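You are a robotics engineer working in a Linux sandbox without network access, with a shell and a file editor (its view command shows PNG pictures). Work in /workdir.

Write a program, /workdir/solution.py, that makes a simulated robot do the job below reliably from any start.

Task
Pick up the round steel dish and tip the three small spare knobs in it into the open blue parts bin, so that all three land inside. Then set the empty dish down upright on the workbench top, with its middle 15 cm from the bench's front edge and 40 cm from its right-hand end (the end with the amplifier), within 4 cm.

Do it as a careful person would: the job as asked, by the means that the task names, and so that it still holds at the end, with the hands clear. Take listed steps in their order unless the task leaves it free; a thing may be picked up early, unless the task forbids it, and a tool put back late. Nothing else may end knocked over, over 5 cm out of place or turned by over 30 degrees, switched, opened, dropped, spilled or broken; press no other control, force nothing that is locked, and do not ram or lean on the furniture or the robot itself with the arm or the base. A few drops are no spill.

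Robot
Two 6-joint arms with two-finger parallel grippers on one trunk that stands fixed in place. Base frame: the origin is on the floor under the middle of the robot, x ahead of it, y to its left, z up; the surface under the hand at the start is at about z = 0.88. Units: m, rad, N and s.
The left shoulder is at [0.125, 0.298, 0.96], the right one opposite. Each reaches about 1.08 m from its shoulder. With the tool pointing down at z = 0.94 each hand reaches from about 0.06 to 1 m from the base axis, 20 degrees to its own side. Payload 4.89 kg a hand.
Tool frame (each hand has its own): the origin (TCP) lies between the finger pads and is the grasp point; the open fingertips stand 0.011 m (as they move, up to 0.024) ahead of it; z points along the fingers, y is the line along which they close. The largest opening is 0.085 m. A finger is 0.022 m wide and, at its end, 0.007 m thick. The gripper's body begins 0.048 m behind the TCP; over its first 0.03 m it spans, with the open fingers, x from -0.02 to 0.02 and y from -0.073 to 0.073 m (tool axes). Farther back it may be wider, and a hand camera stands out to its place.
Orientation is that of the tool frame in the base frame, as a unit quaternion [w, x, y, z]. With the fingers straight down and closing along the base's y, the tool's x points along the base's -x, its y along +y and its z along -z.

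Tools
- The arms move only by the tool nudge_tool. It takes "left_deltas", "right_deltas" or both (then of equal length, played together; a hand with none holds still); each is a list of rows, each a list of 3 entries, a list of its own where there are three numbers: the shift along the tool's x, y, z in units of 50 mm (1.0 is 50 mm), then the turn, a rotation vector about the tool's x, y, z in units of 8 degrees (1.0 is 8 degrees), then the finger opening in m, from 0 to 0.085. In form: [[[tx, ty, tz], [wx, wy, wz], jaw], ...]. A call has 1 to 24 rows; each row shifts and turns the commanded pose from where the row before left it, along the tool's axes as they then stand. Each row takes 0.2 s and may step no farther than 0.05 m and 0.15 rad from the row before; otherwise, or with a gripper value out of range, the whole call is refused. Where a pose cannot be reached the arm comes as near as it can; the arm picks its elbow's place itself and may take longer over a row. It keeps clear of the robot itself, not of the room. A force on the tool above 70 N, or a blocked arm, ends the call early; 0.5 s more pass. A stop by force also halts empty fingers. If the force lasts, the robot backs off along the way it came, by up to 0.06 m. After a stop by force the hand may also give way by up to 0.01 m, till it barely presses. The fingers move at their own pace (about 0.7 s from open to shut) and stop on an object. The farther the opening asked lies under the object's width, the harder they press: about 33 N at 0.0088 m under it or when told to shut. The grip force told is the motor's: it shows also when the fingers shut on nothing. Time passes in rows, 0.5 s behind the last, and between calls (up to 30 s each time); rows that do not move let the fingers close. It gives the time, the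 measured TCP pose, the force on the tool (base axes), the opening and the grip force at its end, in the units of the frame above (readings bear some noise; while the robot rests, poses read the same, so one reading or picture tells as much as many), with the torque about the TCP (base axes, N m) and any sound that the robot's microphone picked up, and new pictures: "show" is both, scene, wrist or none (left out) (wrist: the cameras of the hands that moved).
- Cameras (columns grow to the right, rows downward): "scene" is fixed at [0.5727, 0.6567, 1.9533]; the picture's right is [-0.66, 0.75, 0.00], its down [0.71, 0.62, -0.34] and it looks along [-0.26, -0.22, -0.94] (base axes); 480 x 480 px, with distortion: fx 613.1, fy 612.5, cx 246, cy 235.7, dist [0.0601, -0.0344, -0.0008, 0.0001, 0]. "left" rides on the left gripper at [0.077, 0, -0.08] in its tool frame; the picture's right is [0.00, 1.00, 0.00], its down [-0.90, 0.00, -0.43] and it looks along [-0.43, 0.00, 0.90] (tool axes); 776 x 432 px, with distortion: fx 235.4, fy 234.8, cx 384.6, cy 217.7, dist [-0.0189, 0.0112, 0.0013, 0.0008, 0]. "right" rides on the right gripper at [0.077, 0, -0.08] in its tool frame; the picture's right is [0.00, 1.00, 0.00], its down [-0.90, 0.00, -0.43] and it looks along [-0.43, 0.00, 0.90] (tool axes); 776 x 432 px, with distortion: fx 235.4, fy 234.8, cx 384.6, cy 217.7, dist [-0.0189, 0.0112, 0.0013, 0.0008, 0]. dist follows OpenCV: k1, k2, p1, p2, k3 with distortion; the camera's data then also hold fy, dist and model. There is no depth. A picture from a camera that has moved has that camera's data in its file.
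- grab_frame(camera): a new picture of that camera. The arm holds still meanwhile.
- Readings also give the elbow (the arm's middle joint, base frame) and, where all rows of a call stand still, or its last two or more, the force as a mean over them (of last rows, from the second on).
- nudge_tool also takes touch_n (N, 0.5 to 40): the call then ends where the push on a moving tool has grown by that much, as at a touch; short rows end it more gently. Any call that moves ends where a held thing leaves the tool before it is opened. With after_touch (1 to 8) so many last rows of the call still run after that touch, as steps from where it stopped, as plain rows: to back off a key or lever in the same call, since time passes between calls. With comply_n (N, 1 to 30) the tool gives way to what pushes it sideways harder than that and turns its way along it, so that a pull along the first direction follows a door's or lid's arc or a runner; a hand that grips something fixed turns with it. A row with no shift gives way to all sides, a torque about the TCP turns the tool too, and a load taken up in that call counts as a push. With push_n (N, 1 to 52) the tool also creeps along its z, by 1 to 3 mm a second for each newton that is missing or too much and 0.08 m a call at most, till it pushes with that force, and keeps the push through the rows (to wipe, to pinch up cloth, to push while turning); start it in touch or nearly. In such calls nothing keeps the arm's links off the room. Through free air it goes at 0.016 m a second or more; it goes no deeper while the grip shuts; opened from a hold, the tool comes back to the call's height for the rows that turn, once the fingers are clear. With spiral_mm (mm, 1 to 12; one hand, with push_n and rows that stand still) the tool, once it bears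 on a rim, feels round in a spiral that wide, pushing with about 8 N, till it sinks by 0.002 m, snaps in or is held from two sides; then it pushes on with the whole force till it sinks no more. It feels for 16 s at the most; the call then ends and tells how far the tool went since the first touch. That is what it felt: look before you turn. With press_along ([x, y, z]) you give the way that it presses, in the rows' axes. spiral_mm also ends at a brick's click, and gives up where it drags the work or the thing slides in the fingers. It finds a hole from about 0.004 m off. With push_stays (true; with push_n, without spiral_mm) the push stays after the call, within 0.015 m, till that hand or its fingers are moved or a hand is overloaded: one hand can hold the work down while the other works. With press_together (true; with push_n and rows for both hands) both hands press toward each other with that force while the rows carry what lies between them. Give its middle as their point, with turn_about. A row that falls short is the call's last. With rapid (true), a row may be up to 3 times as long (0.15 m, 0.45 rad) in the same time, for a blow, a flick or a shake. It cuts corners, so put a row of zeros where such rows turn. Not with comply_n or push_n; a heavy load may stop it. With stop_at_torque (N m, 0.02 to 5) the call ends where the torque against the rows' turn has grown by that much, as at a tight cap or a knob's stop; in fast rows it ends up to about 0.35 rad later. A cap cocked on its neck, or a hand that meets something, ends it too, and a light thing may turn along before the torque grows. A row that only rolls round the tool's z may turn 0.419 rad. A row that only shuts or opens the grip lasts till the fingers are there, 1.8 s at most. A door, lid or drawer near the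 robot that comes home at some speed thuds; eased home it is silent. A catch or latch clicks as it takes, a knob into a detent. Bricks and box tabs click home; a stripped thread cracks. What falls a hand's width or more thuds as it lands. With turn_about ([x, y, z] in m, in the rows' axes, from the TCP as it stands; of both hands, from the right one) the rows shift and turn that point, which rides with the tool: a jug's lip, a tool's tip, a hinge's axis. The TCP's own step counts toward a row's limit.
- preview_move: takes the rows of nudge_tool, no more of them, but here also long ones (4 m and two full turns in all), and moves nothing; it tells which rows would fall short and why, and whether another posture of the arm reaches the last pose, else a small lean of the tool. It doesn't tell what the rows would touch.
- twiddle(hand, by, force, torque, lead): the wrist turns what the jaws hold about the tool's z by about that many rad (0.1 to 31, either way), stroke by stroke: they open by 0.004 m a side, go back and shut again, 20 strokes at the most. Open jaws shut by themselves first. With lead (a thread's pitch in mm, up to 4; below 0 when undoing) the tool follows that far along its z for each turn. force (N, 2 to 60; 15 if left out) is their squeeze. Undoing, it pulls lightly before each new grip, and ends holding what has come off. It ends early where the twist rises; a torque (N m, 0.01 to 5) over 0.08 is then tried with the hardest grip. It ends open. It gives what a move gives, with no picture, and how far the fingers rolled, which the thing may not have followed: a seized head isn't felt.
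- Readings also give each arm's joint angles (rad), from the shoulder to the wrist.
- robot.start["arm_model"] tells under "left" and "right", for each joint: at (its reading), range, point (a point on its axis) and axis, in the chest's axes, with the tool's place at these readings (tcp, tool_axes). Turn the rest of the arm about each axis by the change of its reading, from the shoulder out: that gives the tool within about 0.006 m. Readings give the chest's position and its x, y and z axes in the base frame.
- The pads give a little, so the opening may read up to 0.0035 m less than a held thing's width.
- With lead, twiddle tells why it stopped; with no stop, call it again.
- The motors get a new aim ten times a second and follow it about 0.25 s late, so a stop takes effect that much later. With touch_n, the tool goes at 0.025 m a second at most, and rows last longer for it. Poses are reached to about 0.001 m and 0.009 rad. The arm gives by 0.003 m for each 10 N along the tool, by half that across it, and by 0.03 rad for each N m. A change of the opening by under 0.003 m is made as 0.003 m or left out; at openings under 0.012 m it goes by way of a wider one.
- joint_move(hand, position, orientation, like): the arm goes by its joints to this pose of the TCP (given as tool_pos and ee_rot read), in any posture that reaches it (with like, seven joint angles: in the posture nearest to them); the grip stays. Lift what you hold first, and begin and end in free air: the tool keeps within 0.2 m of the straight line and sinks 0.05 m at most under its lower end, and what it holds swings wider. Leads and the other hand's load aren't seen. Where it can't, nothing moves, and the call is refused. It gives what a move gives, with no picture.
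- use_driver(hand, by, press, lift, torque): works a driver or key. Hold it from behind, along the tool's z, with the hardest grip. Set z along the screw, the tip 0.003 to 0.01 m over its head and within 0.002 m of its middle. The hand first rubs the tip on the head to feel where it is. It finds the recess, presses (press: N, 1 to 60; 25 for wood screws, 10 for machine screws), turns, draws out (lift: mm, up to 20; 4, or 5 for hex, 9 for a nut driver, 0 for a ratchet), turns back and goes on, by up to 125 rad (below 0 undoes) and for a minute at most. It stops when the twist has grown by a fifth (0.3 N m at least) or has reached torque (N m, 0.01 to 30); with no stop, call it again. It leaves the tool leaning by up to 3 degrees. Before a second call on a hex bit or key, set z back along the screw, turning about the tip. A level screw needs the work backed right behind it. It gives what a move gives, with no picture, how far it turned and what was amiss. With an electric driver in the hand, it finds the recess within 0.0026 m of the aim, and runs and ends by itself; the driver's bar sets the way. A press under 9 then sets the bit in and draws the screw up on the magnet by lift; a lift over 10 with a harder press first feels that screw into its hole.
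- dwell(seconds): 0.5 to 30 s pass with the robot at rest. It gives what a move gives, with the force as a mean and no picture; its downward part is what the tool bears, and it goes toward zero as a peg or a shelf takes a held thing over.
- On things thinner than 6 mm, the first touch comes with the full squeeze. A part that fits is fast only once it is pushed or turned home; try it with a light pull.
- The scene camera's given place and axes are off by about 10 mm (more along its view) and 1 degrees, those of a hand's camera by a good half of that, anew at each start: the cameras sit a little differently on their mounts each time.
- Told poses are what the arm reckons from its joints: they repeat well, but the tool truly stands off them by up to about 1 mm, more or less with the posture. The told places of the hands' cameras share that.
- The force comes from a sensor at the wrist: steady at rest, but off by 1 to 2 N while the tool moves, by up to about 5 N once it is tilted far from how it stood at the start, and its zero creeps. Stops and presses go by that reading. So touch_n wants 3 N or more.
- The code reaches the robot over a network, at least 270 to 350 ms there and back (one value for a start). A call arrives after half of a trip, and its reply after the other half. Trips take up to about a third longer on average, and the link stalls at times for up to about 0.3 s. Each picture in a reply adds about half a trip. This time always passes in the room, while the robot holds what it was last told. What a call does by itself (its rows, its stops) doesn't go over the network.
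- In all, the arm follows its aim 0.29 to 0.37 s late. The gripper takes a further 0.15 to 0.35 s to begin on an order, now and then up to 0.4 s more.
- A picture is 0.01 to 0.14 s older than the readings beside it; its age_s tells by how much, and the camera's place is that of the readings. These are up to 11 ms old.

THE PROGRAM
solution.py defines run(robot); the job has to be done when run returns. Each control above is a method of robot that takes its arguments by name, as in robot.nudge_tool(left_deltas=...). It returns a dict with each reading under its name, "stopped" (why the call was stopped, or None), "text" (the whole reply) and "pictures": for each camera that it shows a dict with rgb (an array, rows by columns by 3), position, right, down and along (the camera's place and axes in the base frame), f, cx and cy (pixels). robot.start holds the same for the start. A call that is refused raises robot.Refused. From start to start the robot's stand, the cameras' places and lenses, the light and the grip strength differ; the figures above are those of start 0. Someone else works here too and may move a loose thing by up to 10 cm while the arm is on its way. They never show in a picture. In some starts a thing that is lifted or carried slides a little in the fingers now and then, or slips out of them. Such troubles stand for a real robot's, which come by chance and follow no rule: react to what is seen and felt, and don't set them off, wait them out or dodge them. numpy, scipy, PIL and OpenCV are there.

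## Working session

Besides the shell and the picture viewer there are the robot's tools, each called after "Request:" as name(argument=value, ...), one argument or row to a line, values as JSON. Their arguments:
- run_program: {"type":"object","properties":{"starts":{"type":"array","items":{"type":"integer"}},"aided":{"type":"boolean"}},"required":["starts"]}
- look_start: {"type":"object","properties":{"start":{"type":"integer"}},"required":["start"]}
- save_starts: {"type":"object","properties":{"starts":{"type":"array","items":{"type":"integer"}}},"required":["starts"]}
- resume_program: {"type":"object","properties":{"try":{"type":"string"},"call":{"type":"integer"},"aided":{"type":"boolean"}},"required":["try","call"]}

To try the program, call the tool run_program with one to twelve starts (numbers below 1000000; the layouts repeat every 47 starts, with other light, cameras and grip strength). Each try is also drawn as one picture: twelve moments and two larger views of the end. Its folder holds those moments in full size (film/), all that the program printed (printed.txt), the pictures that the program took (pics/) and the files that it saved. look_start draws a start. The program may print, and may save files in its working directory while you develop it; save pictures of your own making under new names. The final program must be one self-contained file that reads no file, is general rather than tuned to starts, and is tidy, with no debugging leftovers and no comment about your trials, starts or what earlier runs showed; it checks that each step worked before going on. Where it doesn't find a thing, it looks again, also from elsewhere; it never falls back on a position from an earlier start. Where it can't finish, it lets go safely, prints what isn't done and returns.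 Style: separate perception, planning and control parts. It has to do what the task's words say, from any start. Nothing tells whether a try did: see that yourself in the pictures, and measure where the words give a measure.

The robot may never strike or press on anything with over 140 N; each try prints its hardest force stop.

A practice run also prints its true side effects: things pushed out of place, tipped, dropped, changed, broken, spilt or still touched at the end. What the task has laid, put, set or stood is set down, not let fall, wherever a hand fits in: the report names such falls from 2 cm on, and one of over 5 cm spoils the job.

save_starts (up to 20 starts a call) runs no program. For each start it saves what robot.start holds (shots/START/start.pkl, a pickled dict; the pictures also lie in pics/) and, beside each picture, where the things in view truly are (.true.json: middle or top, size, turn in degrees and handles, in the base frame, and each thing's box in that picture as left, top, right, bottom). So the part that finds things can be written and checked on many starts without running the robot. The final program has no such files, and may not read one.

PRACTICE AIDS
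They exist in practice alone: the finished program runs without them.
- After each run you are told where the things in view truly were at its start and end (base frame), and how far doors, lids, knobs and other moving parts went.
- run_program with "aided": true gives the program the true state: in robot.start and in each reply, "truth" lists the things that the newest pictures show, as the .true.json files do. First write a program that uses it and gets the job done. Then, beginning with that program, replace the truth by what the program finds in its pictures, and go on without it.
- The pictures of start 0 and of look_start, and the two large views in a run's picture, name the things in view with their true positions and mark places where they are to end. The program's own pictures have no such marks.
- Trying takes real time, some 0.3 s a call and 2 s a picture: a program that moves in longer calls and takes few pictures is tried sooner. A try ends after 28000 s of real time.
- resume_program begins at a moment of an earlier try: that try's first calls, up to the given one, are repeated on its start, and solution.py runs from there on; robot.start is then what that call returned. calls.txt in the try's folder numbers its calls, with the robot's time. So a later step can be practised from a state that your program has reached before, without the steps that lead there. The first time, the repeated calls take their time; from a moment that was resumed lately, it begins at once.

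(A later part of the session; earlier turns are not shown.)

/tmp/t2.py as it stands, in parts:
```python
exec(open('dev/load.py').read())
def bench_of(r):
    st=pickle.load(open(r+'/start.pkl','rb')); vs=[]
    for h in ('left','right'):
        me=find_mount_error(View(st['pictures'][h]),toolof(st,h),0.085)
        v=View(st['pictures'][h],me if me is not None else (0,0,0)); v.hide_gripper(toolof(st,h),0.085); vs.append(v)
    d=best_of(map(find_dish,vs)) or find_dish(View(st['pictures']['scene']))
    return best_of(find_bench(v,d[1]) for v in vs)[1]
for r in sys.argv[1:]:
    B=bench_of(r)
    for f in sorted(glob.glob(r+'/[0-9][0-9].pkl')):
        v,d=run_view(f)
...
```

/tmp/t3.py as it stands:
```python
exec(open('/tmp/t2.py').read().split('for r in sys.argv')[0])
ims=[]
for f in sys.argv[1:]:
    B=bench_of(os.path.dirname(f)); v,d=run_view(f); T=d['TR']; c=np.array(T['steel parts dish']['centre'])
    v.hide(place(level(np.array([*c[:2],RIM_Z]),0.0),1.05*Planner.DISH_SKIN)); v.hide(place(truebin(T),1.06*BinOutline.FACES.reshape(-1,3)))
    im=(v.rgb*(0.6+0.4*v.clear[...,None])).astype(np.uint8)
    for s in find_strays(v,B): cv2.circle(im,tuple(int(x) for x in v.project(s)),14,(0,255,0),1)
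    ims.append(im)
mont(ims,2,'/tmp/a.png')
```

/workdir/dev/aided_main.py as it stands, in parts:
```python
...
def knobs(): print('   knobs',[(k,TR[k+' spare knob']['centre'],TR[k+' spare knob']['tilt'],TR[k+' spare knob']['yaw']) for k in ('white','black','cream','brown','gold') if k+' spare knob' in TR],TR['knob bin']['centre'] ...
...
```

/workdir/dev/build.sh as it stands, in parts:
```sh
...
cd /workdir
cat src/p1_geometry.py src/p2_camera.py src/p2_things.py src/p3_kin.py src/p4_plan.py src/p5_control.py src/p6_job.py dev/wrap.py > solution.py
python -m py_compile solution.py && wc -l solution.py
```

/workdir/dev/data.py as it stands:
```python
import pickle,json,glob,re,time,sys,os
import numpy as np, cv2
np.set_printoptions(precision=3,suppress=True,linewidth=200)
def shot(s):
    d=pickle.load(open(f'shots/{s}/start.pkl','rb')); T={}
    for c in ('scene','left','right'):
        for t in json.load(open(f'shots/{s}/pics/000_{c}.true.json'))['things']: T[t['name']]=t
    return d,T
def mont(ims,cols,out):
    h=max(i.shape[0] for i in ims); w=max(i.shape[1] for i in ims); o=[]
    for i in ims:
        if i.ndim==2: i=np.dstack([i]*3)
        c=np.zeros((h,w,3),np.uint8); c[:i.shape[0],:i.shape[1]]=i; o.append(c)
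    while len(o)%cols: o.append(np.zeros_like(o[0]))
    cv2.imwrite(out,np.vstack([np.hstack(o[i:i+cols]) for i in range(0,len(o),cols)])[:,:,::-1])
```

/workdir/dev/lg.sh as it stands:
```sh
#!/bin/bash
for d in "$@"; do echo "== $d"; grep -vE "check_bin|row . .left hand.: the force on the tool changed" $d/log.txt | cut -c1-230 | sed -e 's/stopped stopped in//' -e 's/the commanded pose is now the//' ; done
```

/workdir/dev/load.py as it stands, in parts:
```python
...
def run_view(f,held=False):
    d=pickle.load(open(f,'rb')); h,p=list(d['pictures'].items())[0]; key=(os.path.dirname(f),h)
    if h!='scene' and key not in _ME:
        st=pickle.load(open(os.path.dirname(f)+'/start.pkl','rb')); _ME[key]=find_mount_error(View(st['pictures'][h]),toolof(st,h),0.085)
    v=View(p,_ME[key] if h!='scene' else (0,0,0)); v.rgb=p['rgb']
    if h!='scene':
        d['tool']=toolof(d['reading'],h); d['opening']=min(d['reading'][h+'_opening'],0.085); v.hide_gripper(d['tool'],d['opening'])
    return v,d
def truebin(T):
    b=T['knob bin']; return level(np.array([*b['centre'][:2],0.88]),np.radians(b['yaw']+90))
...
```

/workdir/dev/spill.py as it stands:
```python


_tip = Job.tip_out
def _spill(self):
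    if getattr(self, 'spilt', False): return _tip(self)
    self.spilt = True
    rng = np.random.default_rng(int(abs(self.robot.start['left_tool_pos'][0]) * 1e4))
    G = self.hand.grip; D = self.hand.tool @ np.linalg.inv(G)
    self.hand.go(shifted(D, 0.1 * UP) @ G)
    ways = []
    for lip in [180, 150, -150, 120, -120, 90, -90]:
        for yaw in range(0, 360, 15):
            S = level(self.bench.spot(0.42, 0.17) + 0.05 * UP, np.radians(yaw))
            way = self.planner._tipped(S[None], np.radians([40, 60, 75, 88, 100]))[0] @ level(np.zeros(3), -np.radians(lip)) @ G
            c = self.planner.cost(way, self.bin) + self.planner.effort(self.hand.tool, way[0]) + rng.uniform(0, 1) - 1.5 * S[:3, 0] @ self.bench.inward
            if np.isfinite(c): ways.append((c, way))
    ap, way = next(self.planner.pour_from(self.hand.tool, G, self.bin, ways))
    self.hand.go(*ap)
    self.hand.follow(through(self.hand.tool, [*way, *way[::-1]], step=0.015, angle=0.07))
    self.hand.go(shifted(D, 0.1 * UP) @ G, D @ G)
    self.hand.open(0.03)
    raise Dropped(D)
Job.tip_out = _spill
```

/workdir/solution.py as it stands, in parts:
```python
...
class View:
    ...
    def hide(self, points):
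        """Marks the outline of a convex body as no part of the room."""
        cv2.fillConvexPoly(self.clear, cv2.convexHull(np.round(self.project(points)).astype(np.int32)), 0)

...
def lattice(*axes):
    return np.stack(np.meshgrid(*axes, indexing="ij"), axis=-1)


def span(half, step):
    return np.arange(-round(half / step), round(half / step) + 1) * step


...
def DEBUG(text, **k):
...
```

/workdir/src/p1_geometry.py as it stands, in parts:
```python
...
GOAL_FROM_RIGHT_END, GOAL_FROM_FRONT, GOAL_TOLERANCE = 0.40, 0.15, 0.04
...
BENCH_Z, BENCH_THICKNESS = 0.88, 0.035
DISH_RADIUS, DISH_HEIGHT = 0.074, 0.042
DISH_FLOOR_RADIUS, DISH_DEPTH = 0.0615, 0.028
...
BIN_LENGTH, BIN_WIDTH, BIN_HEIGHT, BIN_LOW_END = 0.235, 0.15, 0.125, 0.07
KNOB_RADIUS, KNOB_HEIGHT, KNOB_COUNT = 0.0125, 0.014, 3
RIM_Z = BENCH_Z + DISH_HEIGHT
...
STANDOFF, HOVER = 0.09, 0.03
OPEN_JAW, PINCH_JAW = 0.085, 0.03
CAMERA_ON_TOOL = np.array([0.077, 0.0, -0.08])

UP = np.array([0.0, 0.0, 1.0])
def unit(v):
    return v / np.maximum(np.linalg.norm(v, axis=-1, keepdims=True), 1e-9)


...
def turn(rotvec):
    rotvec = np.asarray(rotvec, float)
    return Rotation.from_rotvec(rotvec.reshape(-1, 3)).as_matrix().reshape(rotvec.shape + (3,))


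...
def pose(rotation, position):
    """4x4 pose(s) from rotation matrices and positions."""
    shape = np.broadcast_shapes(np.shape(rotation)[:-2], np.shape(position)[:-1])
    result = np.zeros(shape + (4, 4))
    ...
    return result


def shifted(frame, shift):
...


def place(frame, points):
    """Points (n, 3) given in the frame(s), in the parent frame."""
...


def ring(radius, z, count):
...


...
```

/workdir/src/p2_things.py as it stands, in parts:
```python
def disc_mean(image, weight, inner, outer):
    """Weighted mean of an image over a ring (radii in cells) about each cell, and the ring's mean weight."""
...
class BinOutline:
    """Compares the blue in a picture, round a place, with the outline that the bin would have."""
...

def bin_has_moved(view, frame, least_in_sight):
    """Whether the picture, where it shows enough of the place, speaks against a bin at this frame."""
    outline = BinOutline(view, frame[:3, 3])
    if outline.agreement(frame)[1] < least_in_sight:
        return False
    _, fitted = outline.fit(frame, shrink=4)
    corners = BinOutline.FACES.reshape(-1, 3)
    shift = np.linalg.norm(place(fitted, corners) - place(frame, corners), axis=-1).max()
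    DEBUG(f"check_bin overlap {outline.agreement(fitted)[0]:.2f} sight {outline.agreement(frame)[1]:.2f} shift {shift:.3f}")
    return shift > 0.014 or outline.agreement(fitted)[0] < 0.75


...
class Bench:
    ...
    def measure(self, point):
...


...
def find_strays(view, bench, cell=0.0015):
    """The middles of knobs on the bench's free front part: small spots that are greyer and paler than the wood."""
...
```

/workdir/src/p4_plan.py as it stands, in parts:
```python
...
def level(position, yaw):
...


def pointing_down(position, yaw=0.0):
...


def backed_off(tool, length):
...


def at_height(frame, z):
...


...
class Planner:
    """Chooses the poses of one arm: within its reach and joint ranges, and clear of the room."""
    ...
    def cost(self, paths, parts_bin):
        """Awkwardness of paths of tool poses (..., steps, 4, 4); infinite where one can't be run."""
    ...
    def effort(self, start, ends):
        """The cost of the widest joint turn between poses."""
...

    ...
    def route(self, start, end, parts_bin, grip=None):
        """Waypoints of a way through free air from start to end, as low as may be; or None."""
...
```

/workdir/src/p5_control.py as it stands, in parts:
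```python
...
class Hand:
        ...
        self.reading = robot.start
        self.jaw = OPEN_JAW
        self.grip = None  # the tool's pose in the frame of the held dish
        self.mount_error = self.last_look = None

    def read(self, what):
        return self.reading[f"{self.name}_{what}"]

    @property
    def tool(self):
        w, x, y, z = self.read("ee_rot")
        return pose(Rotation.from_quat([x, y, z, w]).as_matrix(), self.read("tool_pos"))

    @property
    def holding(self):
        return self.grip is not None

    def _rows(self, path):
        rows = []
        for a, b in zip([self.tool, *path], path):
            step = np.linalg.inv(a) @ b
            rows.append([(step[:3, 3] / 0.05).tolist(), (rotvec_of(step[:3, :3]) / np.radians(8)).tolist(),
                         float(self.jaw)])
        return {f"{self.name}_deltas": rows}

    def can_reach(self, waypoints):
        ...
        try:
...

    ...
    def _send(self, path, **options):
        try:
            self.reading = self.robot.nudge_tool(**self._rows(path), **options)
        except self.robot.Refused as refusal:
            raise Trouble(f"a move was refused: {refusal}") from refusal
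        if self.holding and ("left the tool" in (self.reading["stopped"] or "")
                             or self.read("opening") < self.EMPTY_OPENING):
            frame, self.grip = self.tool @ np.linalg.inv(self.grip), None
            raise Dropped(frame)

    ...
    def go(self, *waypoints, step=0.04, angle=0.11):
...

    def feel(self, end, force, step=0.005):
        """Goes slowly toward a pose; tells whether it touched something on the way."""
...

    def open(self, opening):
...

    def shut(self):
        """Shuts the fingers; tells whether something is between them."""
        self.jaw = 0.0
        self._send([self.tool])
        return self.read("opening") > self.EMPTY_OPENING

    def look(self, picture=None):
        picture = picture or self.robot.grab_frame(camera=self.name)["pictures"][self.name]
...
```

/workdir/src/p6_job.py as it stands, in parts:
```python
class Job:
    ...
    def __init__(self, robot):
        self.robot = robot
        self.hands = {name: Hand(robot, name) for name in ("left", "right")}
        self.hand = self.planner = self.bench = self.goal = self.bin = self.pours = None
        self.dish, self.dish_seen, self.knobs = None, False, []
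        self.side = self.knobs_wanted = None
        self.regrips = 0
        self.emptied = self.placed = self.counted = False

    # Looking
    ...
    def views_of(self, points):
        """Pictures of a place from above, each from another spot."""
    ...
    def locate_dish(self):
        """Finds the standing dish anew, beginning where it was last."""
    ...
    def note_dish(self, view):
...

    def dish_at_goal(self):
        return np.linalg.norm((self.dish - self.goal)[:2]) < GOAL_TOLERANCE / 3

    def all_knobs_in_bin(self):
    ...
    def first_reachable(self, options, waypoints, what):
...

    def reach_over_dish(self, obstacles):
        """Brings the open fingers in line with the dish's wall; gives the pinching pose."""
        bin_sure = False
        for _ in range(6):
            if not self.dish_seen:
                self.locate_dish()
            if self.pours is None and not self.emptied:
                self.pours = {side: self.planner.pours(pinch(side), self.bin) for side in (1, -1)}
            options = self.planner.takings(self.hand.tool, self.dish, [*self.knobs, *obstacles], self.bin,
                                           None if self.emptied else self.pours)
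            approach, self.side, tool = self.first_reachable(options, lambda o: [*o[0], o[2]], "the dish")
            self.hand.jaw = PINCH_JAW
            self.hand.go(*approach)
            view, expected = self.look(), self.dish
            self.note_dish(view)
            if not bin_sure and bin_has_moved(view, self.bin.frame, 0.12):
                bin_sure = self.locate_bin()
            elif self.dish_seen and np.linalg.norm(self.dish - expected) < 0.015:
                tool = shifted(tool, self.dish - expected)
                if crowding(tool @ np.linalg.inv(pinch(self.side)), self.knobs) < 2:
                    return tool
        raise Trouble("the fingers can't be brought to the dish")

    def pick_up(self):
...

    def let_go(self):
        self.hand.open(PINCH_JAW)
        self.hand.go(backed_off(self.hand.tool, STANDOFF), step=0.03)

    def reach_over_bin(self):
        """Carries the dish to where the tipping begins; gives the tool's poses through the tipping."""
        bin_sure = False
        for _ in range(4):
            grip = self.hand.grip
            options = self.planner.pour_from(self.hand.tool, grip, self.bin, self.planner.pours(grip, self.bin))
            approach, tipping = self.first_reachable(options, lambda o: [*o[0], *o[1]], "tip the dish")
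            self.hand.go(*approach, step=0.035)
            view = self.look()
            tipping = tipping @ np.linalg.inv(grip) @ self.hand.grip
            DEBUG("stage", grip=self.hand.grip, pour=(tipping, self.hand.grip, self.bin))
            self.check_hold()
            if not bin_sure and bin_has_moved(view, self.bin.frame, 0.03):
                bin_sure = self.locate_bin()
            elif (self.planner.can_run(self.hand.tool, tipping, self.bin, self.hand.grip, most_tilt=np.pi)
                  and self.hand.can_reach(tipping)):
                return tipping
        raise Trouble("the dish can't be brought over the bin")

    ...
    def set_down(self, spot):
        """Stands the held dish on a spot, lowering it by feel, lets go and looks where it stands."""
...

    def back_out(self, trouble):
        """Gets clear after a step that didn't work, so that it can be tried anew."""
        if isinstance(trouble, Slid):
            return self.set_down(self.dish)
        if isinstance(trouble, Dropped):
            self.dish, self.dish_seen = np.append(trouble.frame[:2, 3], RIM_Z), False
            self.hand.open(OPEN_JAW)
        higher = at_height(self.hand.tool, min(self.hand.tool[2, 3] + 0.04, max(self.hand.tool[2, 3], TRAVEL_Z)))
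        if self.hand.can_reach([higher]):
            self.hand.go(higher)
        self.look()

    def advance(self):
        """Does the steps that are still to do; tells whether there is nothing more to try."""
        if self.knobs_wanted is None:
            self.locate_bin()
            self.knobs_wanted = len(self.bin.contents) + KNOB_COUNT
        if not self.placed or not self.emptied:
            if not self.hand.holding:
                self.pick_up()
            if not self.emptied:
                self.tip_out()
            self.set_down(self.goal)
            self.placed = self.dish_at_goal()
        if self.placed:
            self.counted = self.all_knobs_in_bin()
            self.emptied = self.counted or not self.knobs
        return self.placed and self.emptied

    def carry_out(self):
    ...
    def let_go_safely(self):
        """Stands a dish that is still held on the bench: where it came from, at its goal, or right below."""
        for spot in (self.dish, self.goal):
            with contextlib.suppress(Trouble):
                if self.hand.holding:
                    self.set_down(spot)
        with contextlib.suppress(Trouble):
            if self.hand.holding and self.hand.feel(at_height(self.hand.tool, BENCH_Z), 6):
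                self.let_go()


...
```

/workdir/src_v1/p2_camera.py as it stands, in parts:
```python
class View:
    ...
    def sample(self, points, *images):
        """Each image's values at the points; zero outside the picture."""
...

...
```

```bash
cd /workdir; cp -r src src_v2; python - <<'EOF'
import re
def sub(f,a,b):
    s=open(f).read(); assert s.count(a)==1,(f,a,s.count(a)); open(f,'w').write(s.replace(a,b))
sub('src/p1_geometry.py','OPEN_JAW, PINCH_JAW = 0.085, 0.03\n','OPEN_JAW, KNOB_JAW, PINCH_JAW = 0.085, 0.042, 0.03\nFINGERTIP, FINGER_WIDTH = 0.025, 0.022\n')
open('src/p4_plan.py','a').write('''
    def knob_grips(self, start, foot, obstacles, parts_bin):
        """Ways to put the fingertips round a knob, past (middle, radius) obstacles, best first: (approach, pose)."""
        yaws, leans = lattice(np.radians(np.arange(0, 360, 15)), np.radians([0, 25, -25])).reshape(-1, 2).T
        tips = foot + np.outer(0.003 + FINGER_WIDTH / 2 * np.abs(np.sin(leans)), UP)
        tools = backed_off(pointing_down(tips, yaws) @ pose(turn(np.outer(leans, [0, 1, 0])), np.zeros(3)), FINGERTIP)
        paths = np.stack([backed_off(tools, STANDOFF), tools], axis=1)
        costs = self.cost(paths, parts_bin) + self.effort(start, tools) + 4 * np.abs(leans)
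        fingers = place(tools, lattice(span(FINGER_WIDTH / 2, FINGER_WIDTH / 2), np.array([-0.5, 0.5]) * KNOB_JAW,
                                       [-0.015, FINGERTIP]).reshape(-1, 3))
        for middle, radius in obstacles:
            gap = np.linalg.norm((fingers - middle)[..., :2], axis=-1).min(axis=-1) - radius
            costs += np.where(gap < 0.003, np.inf, 200 * np.maximum(0.02 - gap, 0))
        for i in np.argsort(costs)[:np.isfinite(costs).sum()]:
            approach = self.route(start, paths[i, 0], parts_bin)
            if approach is not None:
                yield approach, tools[i]

    def free_spot(self, dish, strays, parts_bin):
        """The nearest place along the bench where the dish would stand clear of the bin and of stray knobs."""
        spots = self.bench.spot(np.arange(0.25, 0.8, 0.025)[:, None], GOAL_FROM_FRONT)
        things = [(parts_bin.frame[:3, 3], BIN_LENGTH / 2 + 0.01), *((stray, KNOB_JAW) for stray in strays)]
        room = np.min([np.linalg.norm((spots - middle)[:, :2], axis=1) - radius for middle, radius in things], axis=0)
        return spots[np.argmin(np.linalg.norm(spots - dish, axis=1) + 20 * np.maximum(DISH_RADIUS + 0.02 - room, 0))]
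''')
sub('src/p5_control.py','''    def _rows(self, path):''','''    @property
    def gripping(self):
        return self.jaw == 0 and self.read("opening") > self.EMPTY_OPENING

    def _rows(self, path):''')
sub('src/p5_control.py','''        if self.holding and ("left the tool" in (self.reading["stopped"] or "")
                             or self.read("opening") < self.EMPTY_OPENING):''','''        if self.holding and ("left the tool" in (self.reading["stopped"] or "") or not self.gripping):''')
sub('src/p5_control.py','''        return self.read("opening") > self.EMPTY_OPENING

    def look''','''        return self.gripping

    def look''')
sub('src/p6_job.py','''        self.emptied = self.placed = self.counted = False
''','''        self.emptied = self.placed = self.counted = self.spill_feared = False
''')
sub('src/p6_job.py','''    def dish_at_goal(self):''','''    def strays_in(self, view):
        view.hide(place(level(self.dish, 0.0), 1.05 * Planner.DISH_SKIN))
        view.hide(place(self.bin.frame, 1.06 * BinOutline.FACES.reshape(-1, 3)))
        return find_strays(view, self.bench)

    def locate_strays(self):
        """The knobs that lie on the bench round the dish or the bin."""
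        self.hand.jaw = OPEN_JAW
        for middle in (self.dish, self.bin.frame[:3, 3]):
            for view in self.views_of(middle + ring(0.25, 0, 16)):
                strays = self.strays_in(view)
                DEBUG(f"strays {np.round(strays, 3).tolist()}")
                if strays:
                    return strays
        return []

    def dish_at_goal(self):''')
sub('src/p6_job.py','''    def back_out(self, trouble):''','''    def take_stray(self, strays):
        """Takes one of the knobs off the bench, or stands the dish aside where it is in the way."""
        for stray in strays:
            others = [(self.dish, DISH_RADIUS), *((other, KNOB_RADIUS) for other in strays if other is not stray)]
            options = self.planner.knob_grips(self.hand.tool, np.append(stray[:2], BENCH_Z), others, self.bin)
            option = next((o for o in itertools.islice(options, 6) if self.hand.can_reach([*o[0], o[1]])), None)
            if option is not None:
                break
        else:
            self.pick_up()
            return self.set_down(self.planner.free_spot(self.dish, strays, self.bin))
        approach, tool = option
        self.hand.jaw = KNOB_JAW
        self.hand.go(*approach)
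        error = min((seen - stray for seen in self.strays_in(self.look())), key=np.linalg.norm, default=UP)
        DEBUG(f"stray seen off by {(error * 1000).round()}")
        if np.linalg.norm(error) < 0.02:
            tool = shifted(tool, error)
            self.hand.go(backed_off(tool, 0.04), step=0.025)
            if self.hand.feel(tool, 5) or not self.hand.shut():
                self.hand.open(KNOB_JAW)
            self.hand.go(backed_off(tool, STANDOFF), step=0.02)
            DEBUG(f"took {self.hand.read('opening')}")

    def lay_in_dish(self):
        """Lowers the knob that is in the fingers onto a free part of the dish's floor and lets go."""
        spots = self.dish + np.vstack([np.zeros(3), ring(0.022, 0, 8)]) - DISH_DEPTH * UP
        spot = max(spots, key=lambda s: min((np.linalg.norm(s - knob) for knob in self.knobs), default=0))
        options = self.planner.knob_grips(self.hand.tool, spot, [], self.bin)
        approach, tool = self.first_reachable(options, lambda o: [*o[0], o[1]], "lay a knob in the dish")
        self.hand.go(*approach, backed_off(tool, 0.04), step=0.03)
        self.hand.feel(backed_off(tool, -0.01), 4)
        self.let_go(self.hand.read("opening") + 0.008)
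        self.note_dish(self.look())

    def gather(self):
        """Lays knobs that have jumped out onto the bench back in the dish."""
        for _ in range(3 * KNOB_COUNT):
            if self.hand.gripping:
                self.lay_in_dish()
            if not self.dish_seen:
                self.locate_dish()
            strays = self.locate_strays() if len(self.knobs) < KNOB_COUNT else []
            if not strays:
                break
            self.take_stray(strays)
        self.spill_feared = False

    def back_out(self, trouble):''')
sub('src/p6_job.py','''    def let_go(self):
        self.hand.open(PINCH_JAW)''','''    def let_go(self, opening=PINCH_JAW):
        self.hand.open(opening)''')
sub('src/p6_job.py','''            self.dish, self.dish_seen = np.append(trouble.frame[:2, 3], RIM_Z), False
''','''            self.dish, self.dish_seen = np.append(trouble.frame[:2, 3], RIM_Z), False
            self.spill_feared = not self.emptied
''')
sub('src/p6_job.py','''            if not self.hand.holding:
                self.pick_up()
            if not self.emptied:''','''            if not self.hand.holding:
                if self.spill_feared:
                    self.gather()
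                self.pick_up()
            if not self.emptied:''')
sub('src/p6_job.py','''            self.counted = self.all_knobs_in_bin()
''','''            self.counted = self.all_knobs_in_bin()
            if not self.counted:
                self.gather()
''')
sub('src/p6_job.py','''            if self.hand.holding and self.hand.feel(at_height(self.hand.tool, BENCH_Z), 6):
                self.let_go()''','''            if self.hand.gripping and self.hand.feel(at_height(self.hand.tool, BENCH_Z), 6):
                self.let_go(KNOB_JAW)''')
sub('src/p2_things.py','def bin_has_moved(view, frame, least_in_sight):','def bin_has_moved(view, frame, least_in_sight, tolerance):')
sub('src/p2_things.py','return shift > 0.014 or','return shift > tolerance or')
sub('src/p6_job.py','bin_has_moved(view, self.bin.frame, 0.12)','bin_has_moved(view, self.bin.frame, 0.12, 0.03)')
sub('src/p6_job.py','bin_has_moved(view, self.bin.frame, 0.03)','bin_has_moved(view, self.bin.frame, 0.03, 0.014)')
EOF
dev/build.sh; cat dev/spill.py >> solution.py
```

```text
1382 solution.py
```

Request:
run_program(
  starts=[0,1,2,3],
  aided=true,
)

```text
start 0: the program ran to its end; ended at 395 s after 265 calls; force stops 0; side effects: none; picture: runs/015_start0/film.png
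truly, at the start (base frame, m): steel parts dish middle [0.44, 0.45, 0.901], turned -90.0 degrees; knob bin middle [0.45, 0.7, 0.942], turned 0.0 degrees; white spare knob middle [0.44, 0.475, 0.901], turned -90.0 degrees; black spare knob middle [0.46, 0.43, 0.901], turned -90.0 degrees; cream spare knob middle [0.42, 0.43, 0.901], turned -90.0 degrees; workbench top top [0.735, 0.56, 0.88], turned -90.0 degrees
truly, at the end (base frame, m): steel parts dish middle [0.437, 0.226, 0.901], turned -118.0 degrees; knob bin middle [0.45, 0.7, 0.942], turned 0.0 degrees; white spare knob middle [0.484, 0.756, 0.891], turned -139.0 degrees; black spare knob middle [0.387, 0.33, 0.891], turned -35.0 degrees; cream spare knob middle [0.492, 0.63, 0.891], turned 19.0 degrees; workbench top top [0.735, 0.56, 0.88], turned -90.0 degrees; spare guitar neck middle [0.628, 0.291, 0.89], turned -90.0 degrees; brown spare knob middle [0.45, 0.67, 0.891], turned -90.0 degrees; green nine-volt battery middle [0.691, 0.578, 0.888], turned -75.0 degrees; gold spare knob middle [0.45, 0.75, 0.891], turned -90.0 degrees; soft cleaning sponge middle [0.81, 0.215, 0.895]; white scratchplate middle [0.802, 0.43, 0.881], turned -90.0 degrees
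truly, parts that move: battery test key slides from 0 (shut) to 2 (open) mm: -0 at the start, -0 to -0 on the way, -0 at the end
Trouble: the dish slipped out of the fingers.
Not done: the three knobs are not all seen in the bin.

start 1: the program ran to its end; ended at 196 s after 103 calls; force stops 0; side effects: none; picture: runs/015_start1/film.png
truly, at the start (base frame, m): steel parts dish middle [0.771, 0.007, 0.901], turned -135.0 degrees; knob bin middle [0.955, 0.177, 0.942], turned -45.0 degrees; white spare knob middle [0.788, 0.025, 0.901], turned -135.0 degrees; black spare knob middle [0.771, -0.021, 0.901], turned -135.0 degrees; cream spare knob middle [0.742, 0.007, 0.901], turned -135.0 degrees; workbench top top [1.057, -0.124, 0.88], turned -135.0 degrees
truly, at the end (base frame, m): steel parts dish middle [0.614, -0.148, 0.901], turned -149.0 degrees; knob bin middle [0.955, 0.177, 0.942], turned -45.0 degrees; white spare knob middle [0.939, 0.195, 0.891], turned -131.0 degrees; black spare knob middle [0.884, 0.182, 0.891], turned -102.0 degrees; cream spare knob middle [0.941, 0.236, 0.891], turned 106.0 degrees; workbench top top [1.057, -0.124, 0.88], turned -135.0 degrees; gold spare knob middle [0.99, 0.212, 0.891], turned -135.0 degrees; brown spare knob middle [0.933, 0.156, 0.891], turned -135.0 degrees; blue plectrum middle [1.145, 0.141, 0.881], turned -35.0 degrees; red plectrum middle [1.173, 0.164, 0.881], turned -105.0 degrees; desoldering wick middle [1.241, 0.193, 0.884], turned -65.0 degrees; green nine-volt battery middle [1.039, -0.079, 0.888], turned -120.0 degrees; battery test key middle [1.15, -0.083, 0.909], slid to -0.0 (shut 0.0, open 0.002); red hookup wire middle [1.317, 0.292, 0.908], turned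 -135.0 degrees; battery tester middle [1.188, -0.07, 0.893], turned -135.0 degrees
truly, parts that move: battery test key slides from 0 (shut) to 2 (open) mm: -0 at the start, -0 to -0 on the way, -0 at the end; top bench drawer slides from 0 (shut) to 360 (open) mm: 0 at the start, 0 to 0 on the way, 0 at the end; second bench drawer slides from 0 (shut) to 360 (open) mm: 0 at the start, 0 to 0 on the way, 0 at the end
Trouble: the dish slipped out of the fingers.
Done: the three knobs are in the bin and the empty dish stands at its place.

start 2: the program ran to its end; ended at 212 s after 130 calls; force stops 0; side effects: none; picture: runs/015_start2/film.png
truly, at the start (base frame, m): steel parts dish middle [0.735, 0.043, 0.901], turned -135.0 degrees; knob bin middle [0.919, 0.212, 0.942], turned -45.0 degrees; white spare knob middle [0.753, 0.06, 0.901], turned -135.0 degrees; black spare knob middle [0.735, 0.014, 0.901], turned -135.0 degrees; cream spare knob middle [0.707, 0.043, 0.901], turned -135.0 degrees; workbench top top [1.022, -0.088, 0.88], turned -135.0 degrees
truly, at the end (base frame, m): steel parts dish middle [0.573, -0.12, 0.901], turned -132.0 degrees; knob bin middle [0.919, 0.212, 0.942], turned -45.0 degrees; white spare knob middle [0.708, -0.166, 0.887], turned 65.0 degrees; black spare knob middle [0.867, 0.152, 0.895], turned -68.0 degrees; cream spare knob middle [0.879, 0.187, 0.891], turned -80.0 degrees; workbench top top [1.022, -0.088, 0.88], turned -135.0 degrees; brown spare knob middle [0.907, 0.186, 0.891], turned -123.0 degrees; gold spare knob middle [0.955, 0.248, 0.891], turned -135.0 degrees; green nine-volt battery middle [1.003, -0.044, 0.888], turned -120.0 degrees; blue plectrum middle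 [1.109, 0.177, 0.881], turned -35.0 degrees; red plectrum middle [1.138, 0.199, 0.881], turned -105.0 degrees; wire offcut middle [1.147, 0.112, 0.882], turned -95.0 degrees; battery test key middle [1.115, -0.047, 0.909], slid to -0.0 (shut 0.0, open 0.002)
truly, parts that move: battery test key slides from 0 (shut) to 2 (open) mm: -0 at the start, -0 to -0 on the way, -0 at the end; second bench drawer slides from 0 (shut) to 360 (open) mm: 0 at the start, 0 to 0 on the way, 0 at the end
Trouble: the dish slipped out of the fingers.
Not done: the three knobs are not all seen in the bin.

start 3: the program ran to its end; ended at 263 s after 162 calls; force stops 0; side effects: none; picture: runs/015_start3/film.png
truly, at the start (base frame, m): steel parts dish middle [0.44, 0.5, 0.901], turned -90.0 degrees; knob bin middle [0.45, 0.75, 0.942], turned 0.0 degrees; white spare knob middle [0.44, 0.525, 0.901], turned -90.0 degrees; black spare knob middle [0.46, 0.48, 0.901], turned -90.0 degrees; cream spare knob middle [0.42, 0.48, 0.901], turned -90.0 degrees; workbench top top [0.735, 0.61, 0.88], turned -90.0 degrees
truly, at the end (base frame, m): steel parts dish middle [0.441, 0.274, 0.901], turned -126.0 degrees; knob bin middle [0.45, 0.75, 0.942], turned 0.0 degrees; white spare knob middle [0.394, 0.748, 0.891], turned 1.0 degrees; black spare knob middle [0.422, 0.715, 0.895], turned -126.0 degrees; cream spare knob middle [0.442, 0.651, 0.895], turned 117.0 degrees; workbench top top [0.735, 0.61, 0.88], turned -90.0 degrees; brown spare knob middle [0.45, 0.72, 0.891], turned -90.0 degrees; gold spare knob middle [0.45, 0.8, 0.891], turned -90.0 degrees; blue plectrum middle [0.61, 0.859, 0.881], turned 10.0 degrees; red plectrum middle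 [0.614, 0.895, 0.881], turned -60.0 degrees; wire offcut middle [0.682, 0.84, 0.882], turned -50.0 degrees; green nine-volt battery middle [0.691, 0.628, 0.888], turned -75.0 degrees; desoldering wick middle [0.642, 0.964, 0.884], turned -20.0 degrees
truly, parts that move: battery test key slides from 0 (shut) to 2 (open) mm: -0 at the start, -0 to -0 on the way, -0 at the end
Trouble: the dish slipped out of the fingers.
Trouble: the dish has slid 17 mm in the fingers.
Trouble: the dish slipped out of the fingers.
Done: the three knobs are in the bin and the empty dish stands at its place.
```

```bash
cd /workdir; dev/lg.sh runs/015_start0 runs/015_start2 | cut -c1-160 | head -150
```

```text
== runs/015_start0
t14 bin 0.97 lead 775 err [ 3. -3.] 0 [[49.0, 0.0], [-30.0, 2.0]]
t21 dish 0.58 knobs 3 err [ 1. -2.]
t30 held slip [ 1. -1.  4.] [ 0.  0. -3.] true [3. 1. 0.] o 4.4 F 30
t49  row 12 (left hand): the held thing left the tool;   at [0.515 0.414 1.04 ] open 0.0
t57 dish 0.79 knobs 1 err [ 0. -2.]
t60 strays [[0.499, 0.262, 0.887]]
t63 stray seen off by [2. 6. 0.]
t72 took 0.0145
t78  row 11 (left hand): the force on the tool changed by as much as was asked; the   at [0.492 0.384 0.925] open 0.0145
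t81 dish 0.69 knobs 1 err [ 1. -2.]
t85 strays []
t88 strays []
t92 strays [[0.383, 0.321, 0.887]]
t95 stray seen off by [   0.    0. 1000.]
t98 strays [[0.381, 0.323, 0.887]]
t102 stray seen off by [   0.    0. 1000.]
t105 strays [[0.381, 0.323, 0.887]]
t109 stray seen off by [   0.    0. 1000.]
t112 strays [[0.381, 0.323, 0.887]]
t115 stray seen off by [   0.    0. 1000.]
t119 strays [[0.381, 0.323, 0.887]]
t122 stray seen off by [   0.    0. 1000.]
t126 strays [[0.381, 0.323, 0.887]]
t129 stray seen off by [   0.    0. 1000.]
t133 strays [[0.383, 0.321, 0.887]]
t136 stray seen off by [   0.    0. 1000.]
t140 strays [[0.381, 0.323, 0.887]]
t143 stray seen off by [   0.    0. 1000.]
t148 dish 0.73 knobs 2 err [-1.  0.]
t156 held slip [-0. -1. -1.] [ 0. -0. -2.] true [ 1. -0.  0.] o 5.3 F 31
t164 stage slip [ 0. -0. -4.] [ 0.  0. -2.] true [3. 0. 3.] o 4.8 F 31 lip [-20. -15.  40.] psi -105 phi 150
t176 poured, knobs 0 slip [ 1. -2. -4.] [ 0.  0. -3.] true [4. 1. 4.] o 4.4 F 30 wh [56, -34, 11] 0 -139.0 bl [-370, 63, 11] 99 -35.0 cr [-70, -42, 11] 0 19.0 b
t185 hover slip [ 0. -1. -2.] [ 0.  0. -3.] true [ 4. -0.  4.] o 4.4 F 30
t189 down -0.0010 slip [ 0. -1. -2.] [ 0.  0. -4.] true [ 4. -0.  4.] o 4.4 F 30
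t194 dish 0.69 knobs 0 err [-1.  2.]
t201 count 4 of 5 wh [56, -34, 11] 0 -139.0 bl [-370, 63, 11] 99 -35.0 cr [-70, -42, 11] 0 19.0 br [-30, 0, 11] 0 -90.0 go [50, 0, 11] 0 -90.0
t206 count 4 of 5 wh [56, -34, 11] 0 -139.0 bl [-370, 63, 11] 99 -35.0 cr [-70, -42, 11] 0 19.0 br [-30, 0, 11] 0 -90.0 go [50, 0, 11] 0 -90.0
t211 count 4 of 5 wh [56, -34, 11] 0 -139.0 bl [-370, 63, 11] 99 -35.0 cr [-70, -42, 11] 0 19.0 br [-30, 0, 11] 0 -90.0 go [50, 0, 11] 0 -90.0
t215 strays []
t218 strays []
t222 strays []
t228 strays [[0.387, 0.32, 0.887]]
t233 stray seen off by [   0.    0. 1000.]
t236 strays []
t239 strays []
t242 strays []
t247 strays [[0.386, 0.32, 0.887]]
t251 stray seen off by [   0.    0. 1000.]
t255 strays []
t260 strays []
t264 strays []
t268 strays [[0.387, 0.32, 0.887]]
t273 stray seen off by [   0.    0. 1000.]
t277 strays []
t281 strays []
t284 strays []
t288 strays [[0.386, 0.32, 0.887]]
t293 stray seen off by [   0.    0. 1000.]
t296 strays []
t299 strays []
t303 strays []
t307 strays [[0.387, 0.32, 0.887]]
t312 stray seen off by [   0.    0. 1000.]
t315 strays []
t319 strays []
t323 strays []
t328 strays [[0.387, 0.32, 0.887]]
t332 stray seen off by [   0.    0. 1000.]
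t336 strays []
t340 strays []
t344 strays []
t348 strays [[0.387, 0.32, 0.887]]
t353 stray seen off by [   0.    0. 1000.]
t357 strays []
t361 strays []
t364 strays []
t368 strays [[0.386, 0.32, 0.887]]
t373 stray seen off by [   0.    0. 1000.]
t377 strays []
t382 strays []
t385 strays []
t390 strays [[0.387, 0.32, 0.887]]
t394 stray seen off by [   0.    0. 1000.]
== runs/015_start2
t10 bin 0.95 lead 1046 err [-1.  1.] -0 [[48.0, 0.0], [-30.0, 0.0]]
t20 dish 0.73 knobs 3 err [-0. -0.]
t28 held slip [1. 0. 1.] [-0.  0. -4.] true [ 2. -0. -0.] o 2.9 F 18
t59 dish 0.74 knobs 0 err [-1.  1.]
t63 strays [[0.564, -0.057, 0.887], [0.603, -0.12, 0.887]]
t66 stray seen off by [2. 4. 0.]
t75 took 0.0229
t80  row 11 (left hand): the force on the tool changed by as much as was asked; the   at [0.73  0.04  0.921] open 0.0229
t84 dish 0.77 knobs 1 err [-0.  1.]
t87 strays [[0.603, -0.118, 0.887]]
t91 stray seen off by [2. 6. 0.]
t99 took 0.0236
t105  row 11 (left hand): the force on the tool changed by as much as was asked; the   at [0.715 0.057 0.921] open 0.0236
t108 dish 0.77 knobs 2 err [-0.  1.]
t111 strays []
t114 strays []
t118 strays []
t122 strays []
t125 strays []
t129 strays []
t137 dish 0.71 knobs 2 err [-1.  1.]
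t145 held slip [ 1.  1. -1.] [-0.  0. -2.] true [-2. -1.  0.] o 2.9 F 18
t152 stage slip [ 1.  0. -1.] [ 0.  0. -2.] true [-1. -0.  0.] o 2.9 F 18 lip [-20.  20.  40.] psi 90 phi -150
t164 poured, knobs 0 slip [ 1.  0. -1.] [ 0.  0. -1.] true [-2. -1. -0.] o 2.9 F 18 wh [-416, -118, 7] 180 65.0 bl [-79, -6, 15] 99 -68.0 cr [-46, 11, 11] 180 -
t171 hover slip [ 1.  0. -1.] [-0.  0. -4.] true [-2.  0.  1.] o 2.9 F 17
t175 down -0.0013 slip [ 2.  0. -1.] [-0.  0. -4.] true [-2. -0. -0.] o 2.9 F 18
t179 dish 0.63 knobs 0 err [-2.  0.]
t187 count 4 of 5 wh [-416, -118, 7] 180 65.0 bl [-79, -6, 15] 99 -68.0 cr [-46, 11, 11] 180 -80.0 br [-27, -10, 11] 0 -123.0 go [51, 0, 11] 0 -135.0
t189 count 4 of 5 wh [-416, -118, 7] 180 65.0 bl [-79, -6, 15] 99 -68.0 cr [-46, 11, 11] 180 -80.0 br [-27, -10, 11] 0 -123.0 go [51, 0, 11] 0 -135.0
t192 count 4 of 5 wh [-416, -118, 7] 180 65.0 bl [-79, -6, 15] 99 -68.0 cr [-46, 11, 11] 180 -80.0 br [-27, -10, 11] 0 -123.0 go [51, 0, 11] 0 -135.0
t196 strays []
t199 strays []
t202 strays []
t206 strays []
t209 strays []
t212 strays []
```

```bash
cd /workdir; python /tmp/t3.py runs/015_start0/07.pkl runs/015_start0/08.pkl runs/015_start0/09.pkl runs/015_start0/10.pkl runs/015_start2/13.pkl runs/015_start2/14.pkl runs/015_start2/15.pkl runs/015_start2/07.pkl
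```

```text
(no output)
```

View /tmp/a.png

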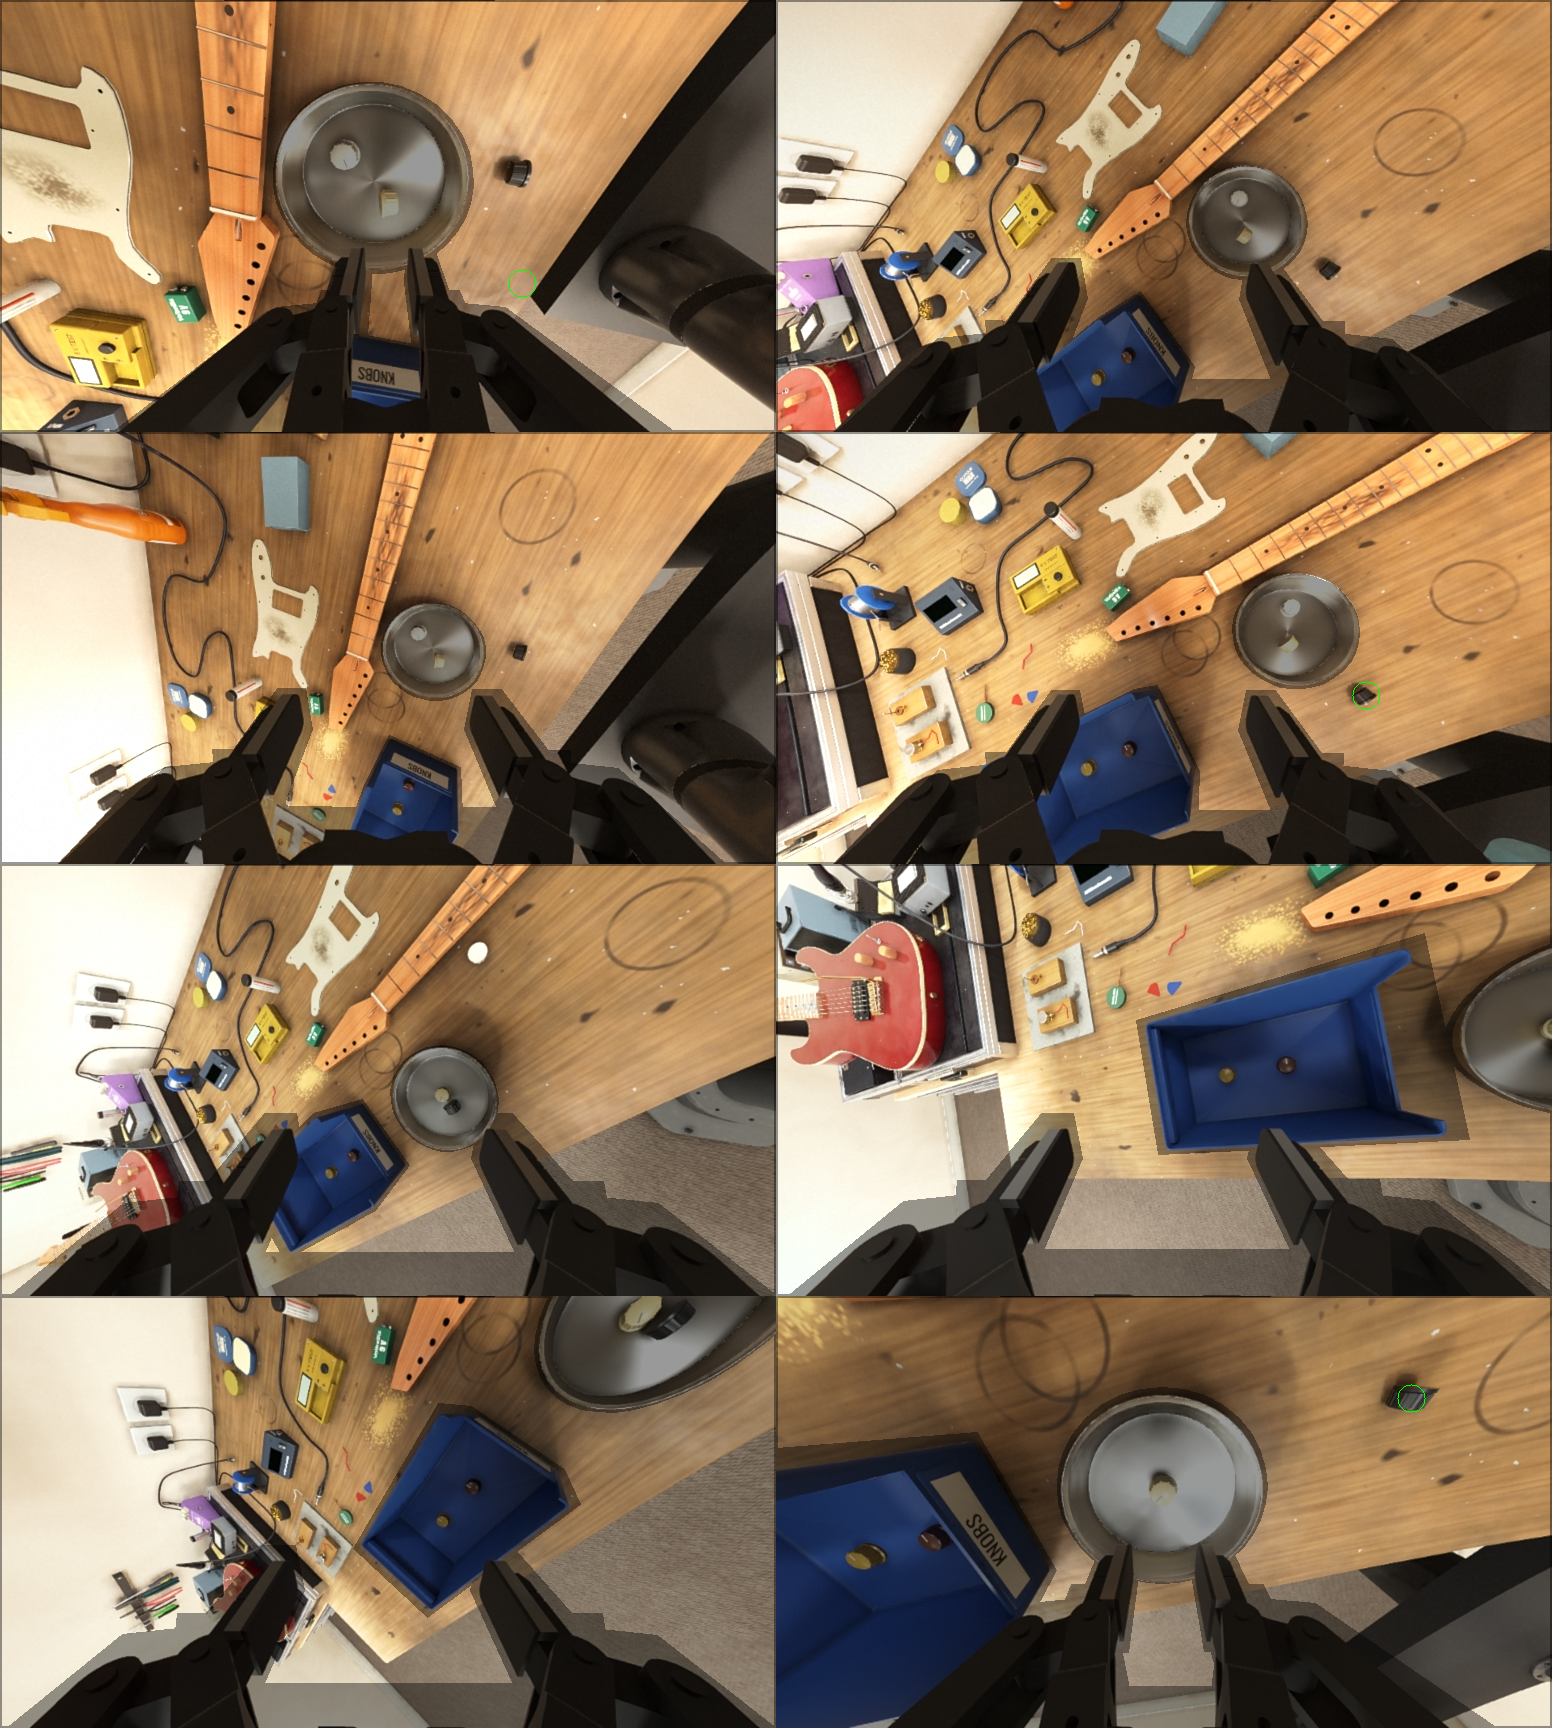

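```bash
cd /workdir; cat > /tmp/t4.py <<'EOF'
exec(open('/tmp/t2.py').read().split('for r in sys.argv')[0])
cell=0.0015; data=[]
strip = lattice(0.65 + span(0.55, cell), 0.16 + span(0.17, cell), [KNOB_HEIGHT / 2])[:, :, 0]
for r in sorted(glob.glob('runs/01[1245]_start*')):
    B=bench_of(r); fs=sorted(glob.glob(r+'/[0-9][0-9].pkl'))
    if r=='runs/015_start0': fs=fs[:16]+fs[34:44]
    for f in fs:
        v,d=run_view(f)
        if 'tool' not in d or d['opening']<0.02: continue
        T=d['TR']; c=np.array(T['steel parts dish']['centre'])
        v.hide(place(level(np.array([*c[:2],RIM_Z]),0.0),1.05*Planner.DISH_SKIN)); v.hide(place(truebin(T),1.06*BinOutline.FACES.reshape(-1,3)))
        K=[np.array(T[n+' spare knob']['centre']) for n in ('white','black','cream')]
        K=[k for k in K if k[2]<0.895 and np.abs(place(np.linalg.inv(truebin(T)),k[None])[0,0])>0.12]
        points = B.corner + strip @ [B.along, B.inward, UP]
        light, warmth, clear = v.sample(points, v.light, v.warmth, v.clear)
        steep=unit(v.position - points)[..., 2] > 0.6
        vis=[bool(v.sample(k+ring(0.014,0,8),v.clear)[0].min()>0.9 and unit(v.position-k)[2]>0.62) for k in K]
        data.append((f,light.astype(np.float16),warmth.astype(np.float16),clear.astype(np.float16),steep,[B.measure(k) for k in K],vis))
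pickle.dump(data,open('/tmp/strays.pkl','wb')); print(len(data),sum(sum(d[6]) for d in data))
EOF
python /tmp/t4.py; nproc
cat > /tmp/t5.py <<'EOF'
exec(open('dev/load.py').read())
from multiprocessing import Pool
cell=0.0015; data=pickle.load(open('/tmp/strays.pkl','rb'))
strip = lattice(0.65 + span(0.55, cell), 0.16 + span(0.17, cell), [KNOB_HEIGHT / 2])[:, :, 0]
P=[(g,dk,thr,ar) for g in (0.1,) for dk in (0.3,0.5,0.8) for thr in (0.55,0.7) for ar in (0.5,1.0)]
def one(d):
    cv2.setNumThreads(1)
    f,light,warmth,clear,steep,K,vis=d; light,warmth,clear=(x.astype(np.float32) for x in (light,warmth,clear))
    (wl,_),(ww,_)=(disc_mean(i, clear, 0.018 / cell, 0.04 / cell) for i in (light, warmth))
    greyer = 1 - warmth / np.maximum(ww, 0.2); dl=light-wl; out=[]
    for g,dk,thr,ar in P:
        odd=(greyer>g)&(greyer+np.maximum(dl,-dk*dl)>thr)
        inside, seen = disc_mean(odd, clear, 0, KNOB_RADIUS / cell)
        around, sa = disc_mean(odd, clear, 0.02 / cell, 0.03 / cell)
        sc=(inside*seen-ar*around)*((sa>0.4)&(np.abs(strip[...,1]-0.16)<0.135)&steep)
        far=np.ones(sc.shape,bool); tp=[]
        for k,v in zip(K,vis):
            dist=np.linalg.norm(strip[...,:2]-k,axis=-1); far&=dist>0.025
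            if v: tp.append(sc[dist<0.012].max())
        i=np.unravel_index((sc*far).argmax(),sc.shape)
        out.append((tp,(sc*far).max(),f,strip[i][:2]))
    return out
with Pool(4) as p: R=p.map(one,data)
for j,q in enumerate(P):
    tp=np.sort(np.concatenate([r[j][0] for r in R])); fp=sorted([r[j][1:] for r in R],key=lambda x:-x[0])
    print(q,'tp pct',np.percentile(tp,[0,3,10,25,50]).round(2),'fp',np.round([x[0] for x in fp[:6]],2),[x[2].round(2).tolist() for x in fp[:4]])
EOF
time python /tmp/t5.py
```

```text
214 128
2
(0.1, 0.3, 0.55, 0.5) tp pct [0.26 0.33 0.45 0.64 0.8 ] fp [0.9  0.89 0.89 0.87 0.87 0.86] [[1.17, 0.29], [1.16, 0.29], [1.17, 0.29], [1.18, 0.29]]
(0.1, 0.3, 0.55, 1.0) tp pct [0.26 0.33 0.45 0.6  0.79] fp [0.83 0.81 0.79 0.78 0.75 0.75] [[1.18, 0.29], [1.16, 0.29], [1.17, 0.29], [1.17, 0.29]]
(0.1, 0.3, 0.7, 0.5) tp pct [0.14 0.2  0.34 0.55 0.72] fp [0.91 0.9  0.9  0.89 0.89 0.89] [[1.17, 0.29], [1.17, 0.29], [1.17, 0.29], [1.18, 0.29]]
(0.1, 0.3, 0.7, 1.0) tp pct [0.14 0.2  0.34 0.52 0.7 ] fp [0.82 0.82 0.81 0.8  0.78 0.78] [[1.17, 0.29], [1.17, 0.29], [1.18, 0.29], [1.17, 0.29]]
(0.1, 0.5, 0.55, 0.5) tp pct [0.33 0.4  0.49 0.67 0.84] fp [0.9  0.89 0.89 0.87 0.87 0.86] [[1.17, 0.29], [1.16, 0.29], [1.17, 0.29], [1.18, 0.29]]
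(0.1, 0.5, 0.55, 1.0) tp pct [0.33 0.4  0.49 0.65 0.83] fp [0.83 0.81 0.79 0.78 0.75 0.74] [[1.18, 0.29], [1.16, 0.29], [1.17, 0.29], [1.17, 0.29]]
(0.1, 0.5, 0.7, 0.5) tp pct [0.14 0.32 0.43 0.59 0.77] fp [0.91 0.9  0.89 0.89 0.89 0.89] [[1.17, 0.29], [1.17, 0.29], [1.16, 0.29], [1.18, 0.29]]
(0.1, 0.5, 0.7, 1.0) tp pct [0.14 0.32 0.42 0.59 0.76] fp [0.82 0.81 0.8  0.8  0.78 0.77] [[1.17, 0.29], [1.16, 0.29], [1.17, 0.29], [1.18, 0.29]]
(0.1, 0.8, 0.55, 0.5) tp pct [0.33 0.42 0.53 0.68 0.85] fp [0.9  0.89 0.89 0.87 0.86 0.85] [[1.17, 0.29], [1.16, 0.29], [1.17, 0.29], [1.18, 0.29]]
(0.1, 0.8, 0.55, 1.0) tp pct [0.33 0.42 0.53 0.68 0.85] fp [0.81 0.81 0.79 0.78 0.77 0.74] [[1.18, 0.29], [1.16, 0.29], [1.17, 0.29], [1.17, 0.29]]
(0.1, 0.8, 0.7, 0.5) tp pct [0.14 0.4  0.49 0.62 0.8 ] fp [0.91 0.9  0.89 0.89 0.88 0.88] [[1.17, 0.29], [1.17, 0.29], [1.16, 0.29], [1.18, 0.29]]
(0.1, 0.8, 0.7, 1.0) tp pct [0.14 0.39 0.49 0.61 0.79] fp [0.82 0.81 0.8  0.79 0.78 0.76] [[1.17, 0.29], [1.16, 0.29], [1.17, 0.29], [1.18, 0.29]]
real	0m52.999s
user	1m43.579s
sys	0m0.690s
```

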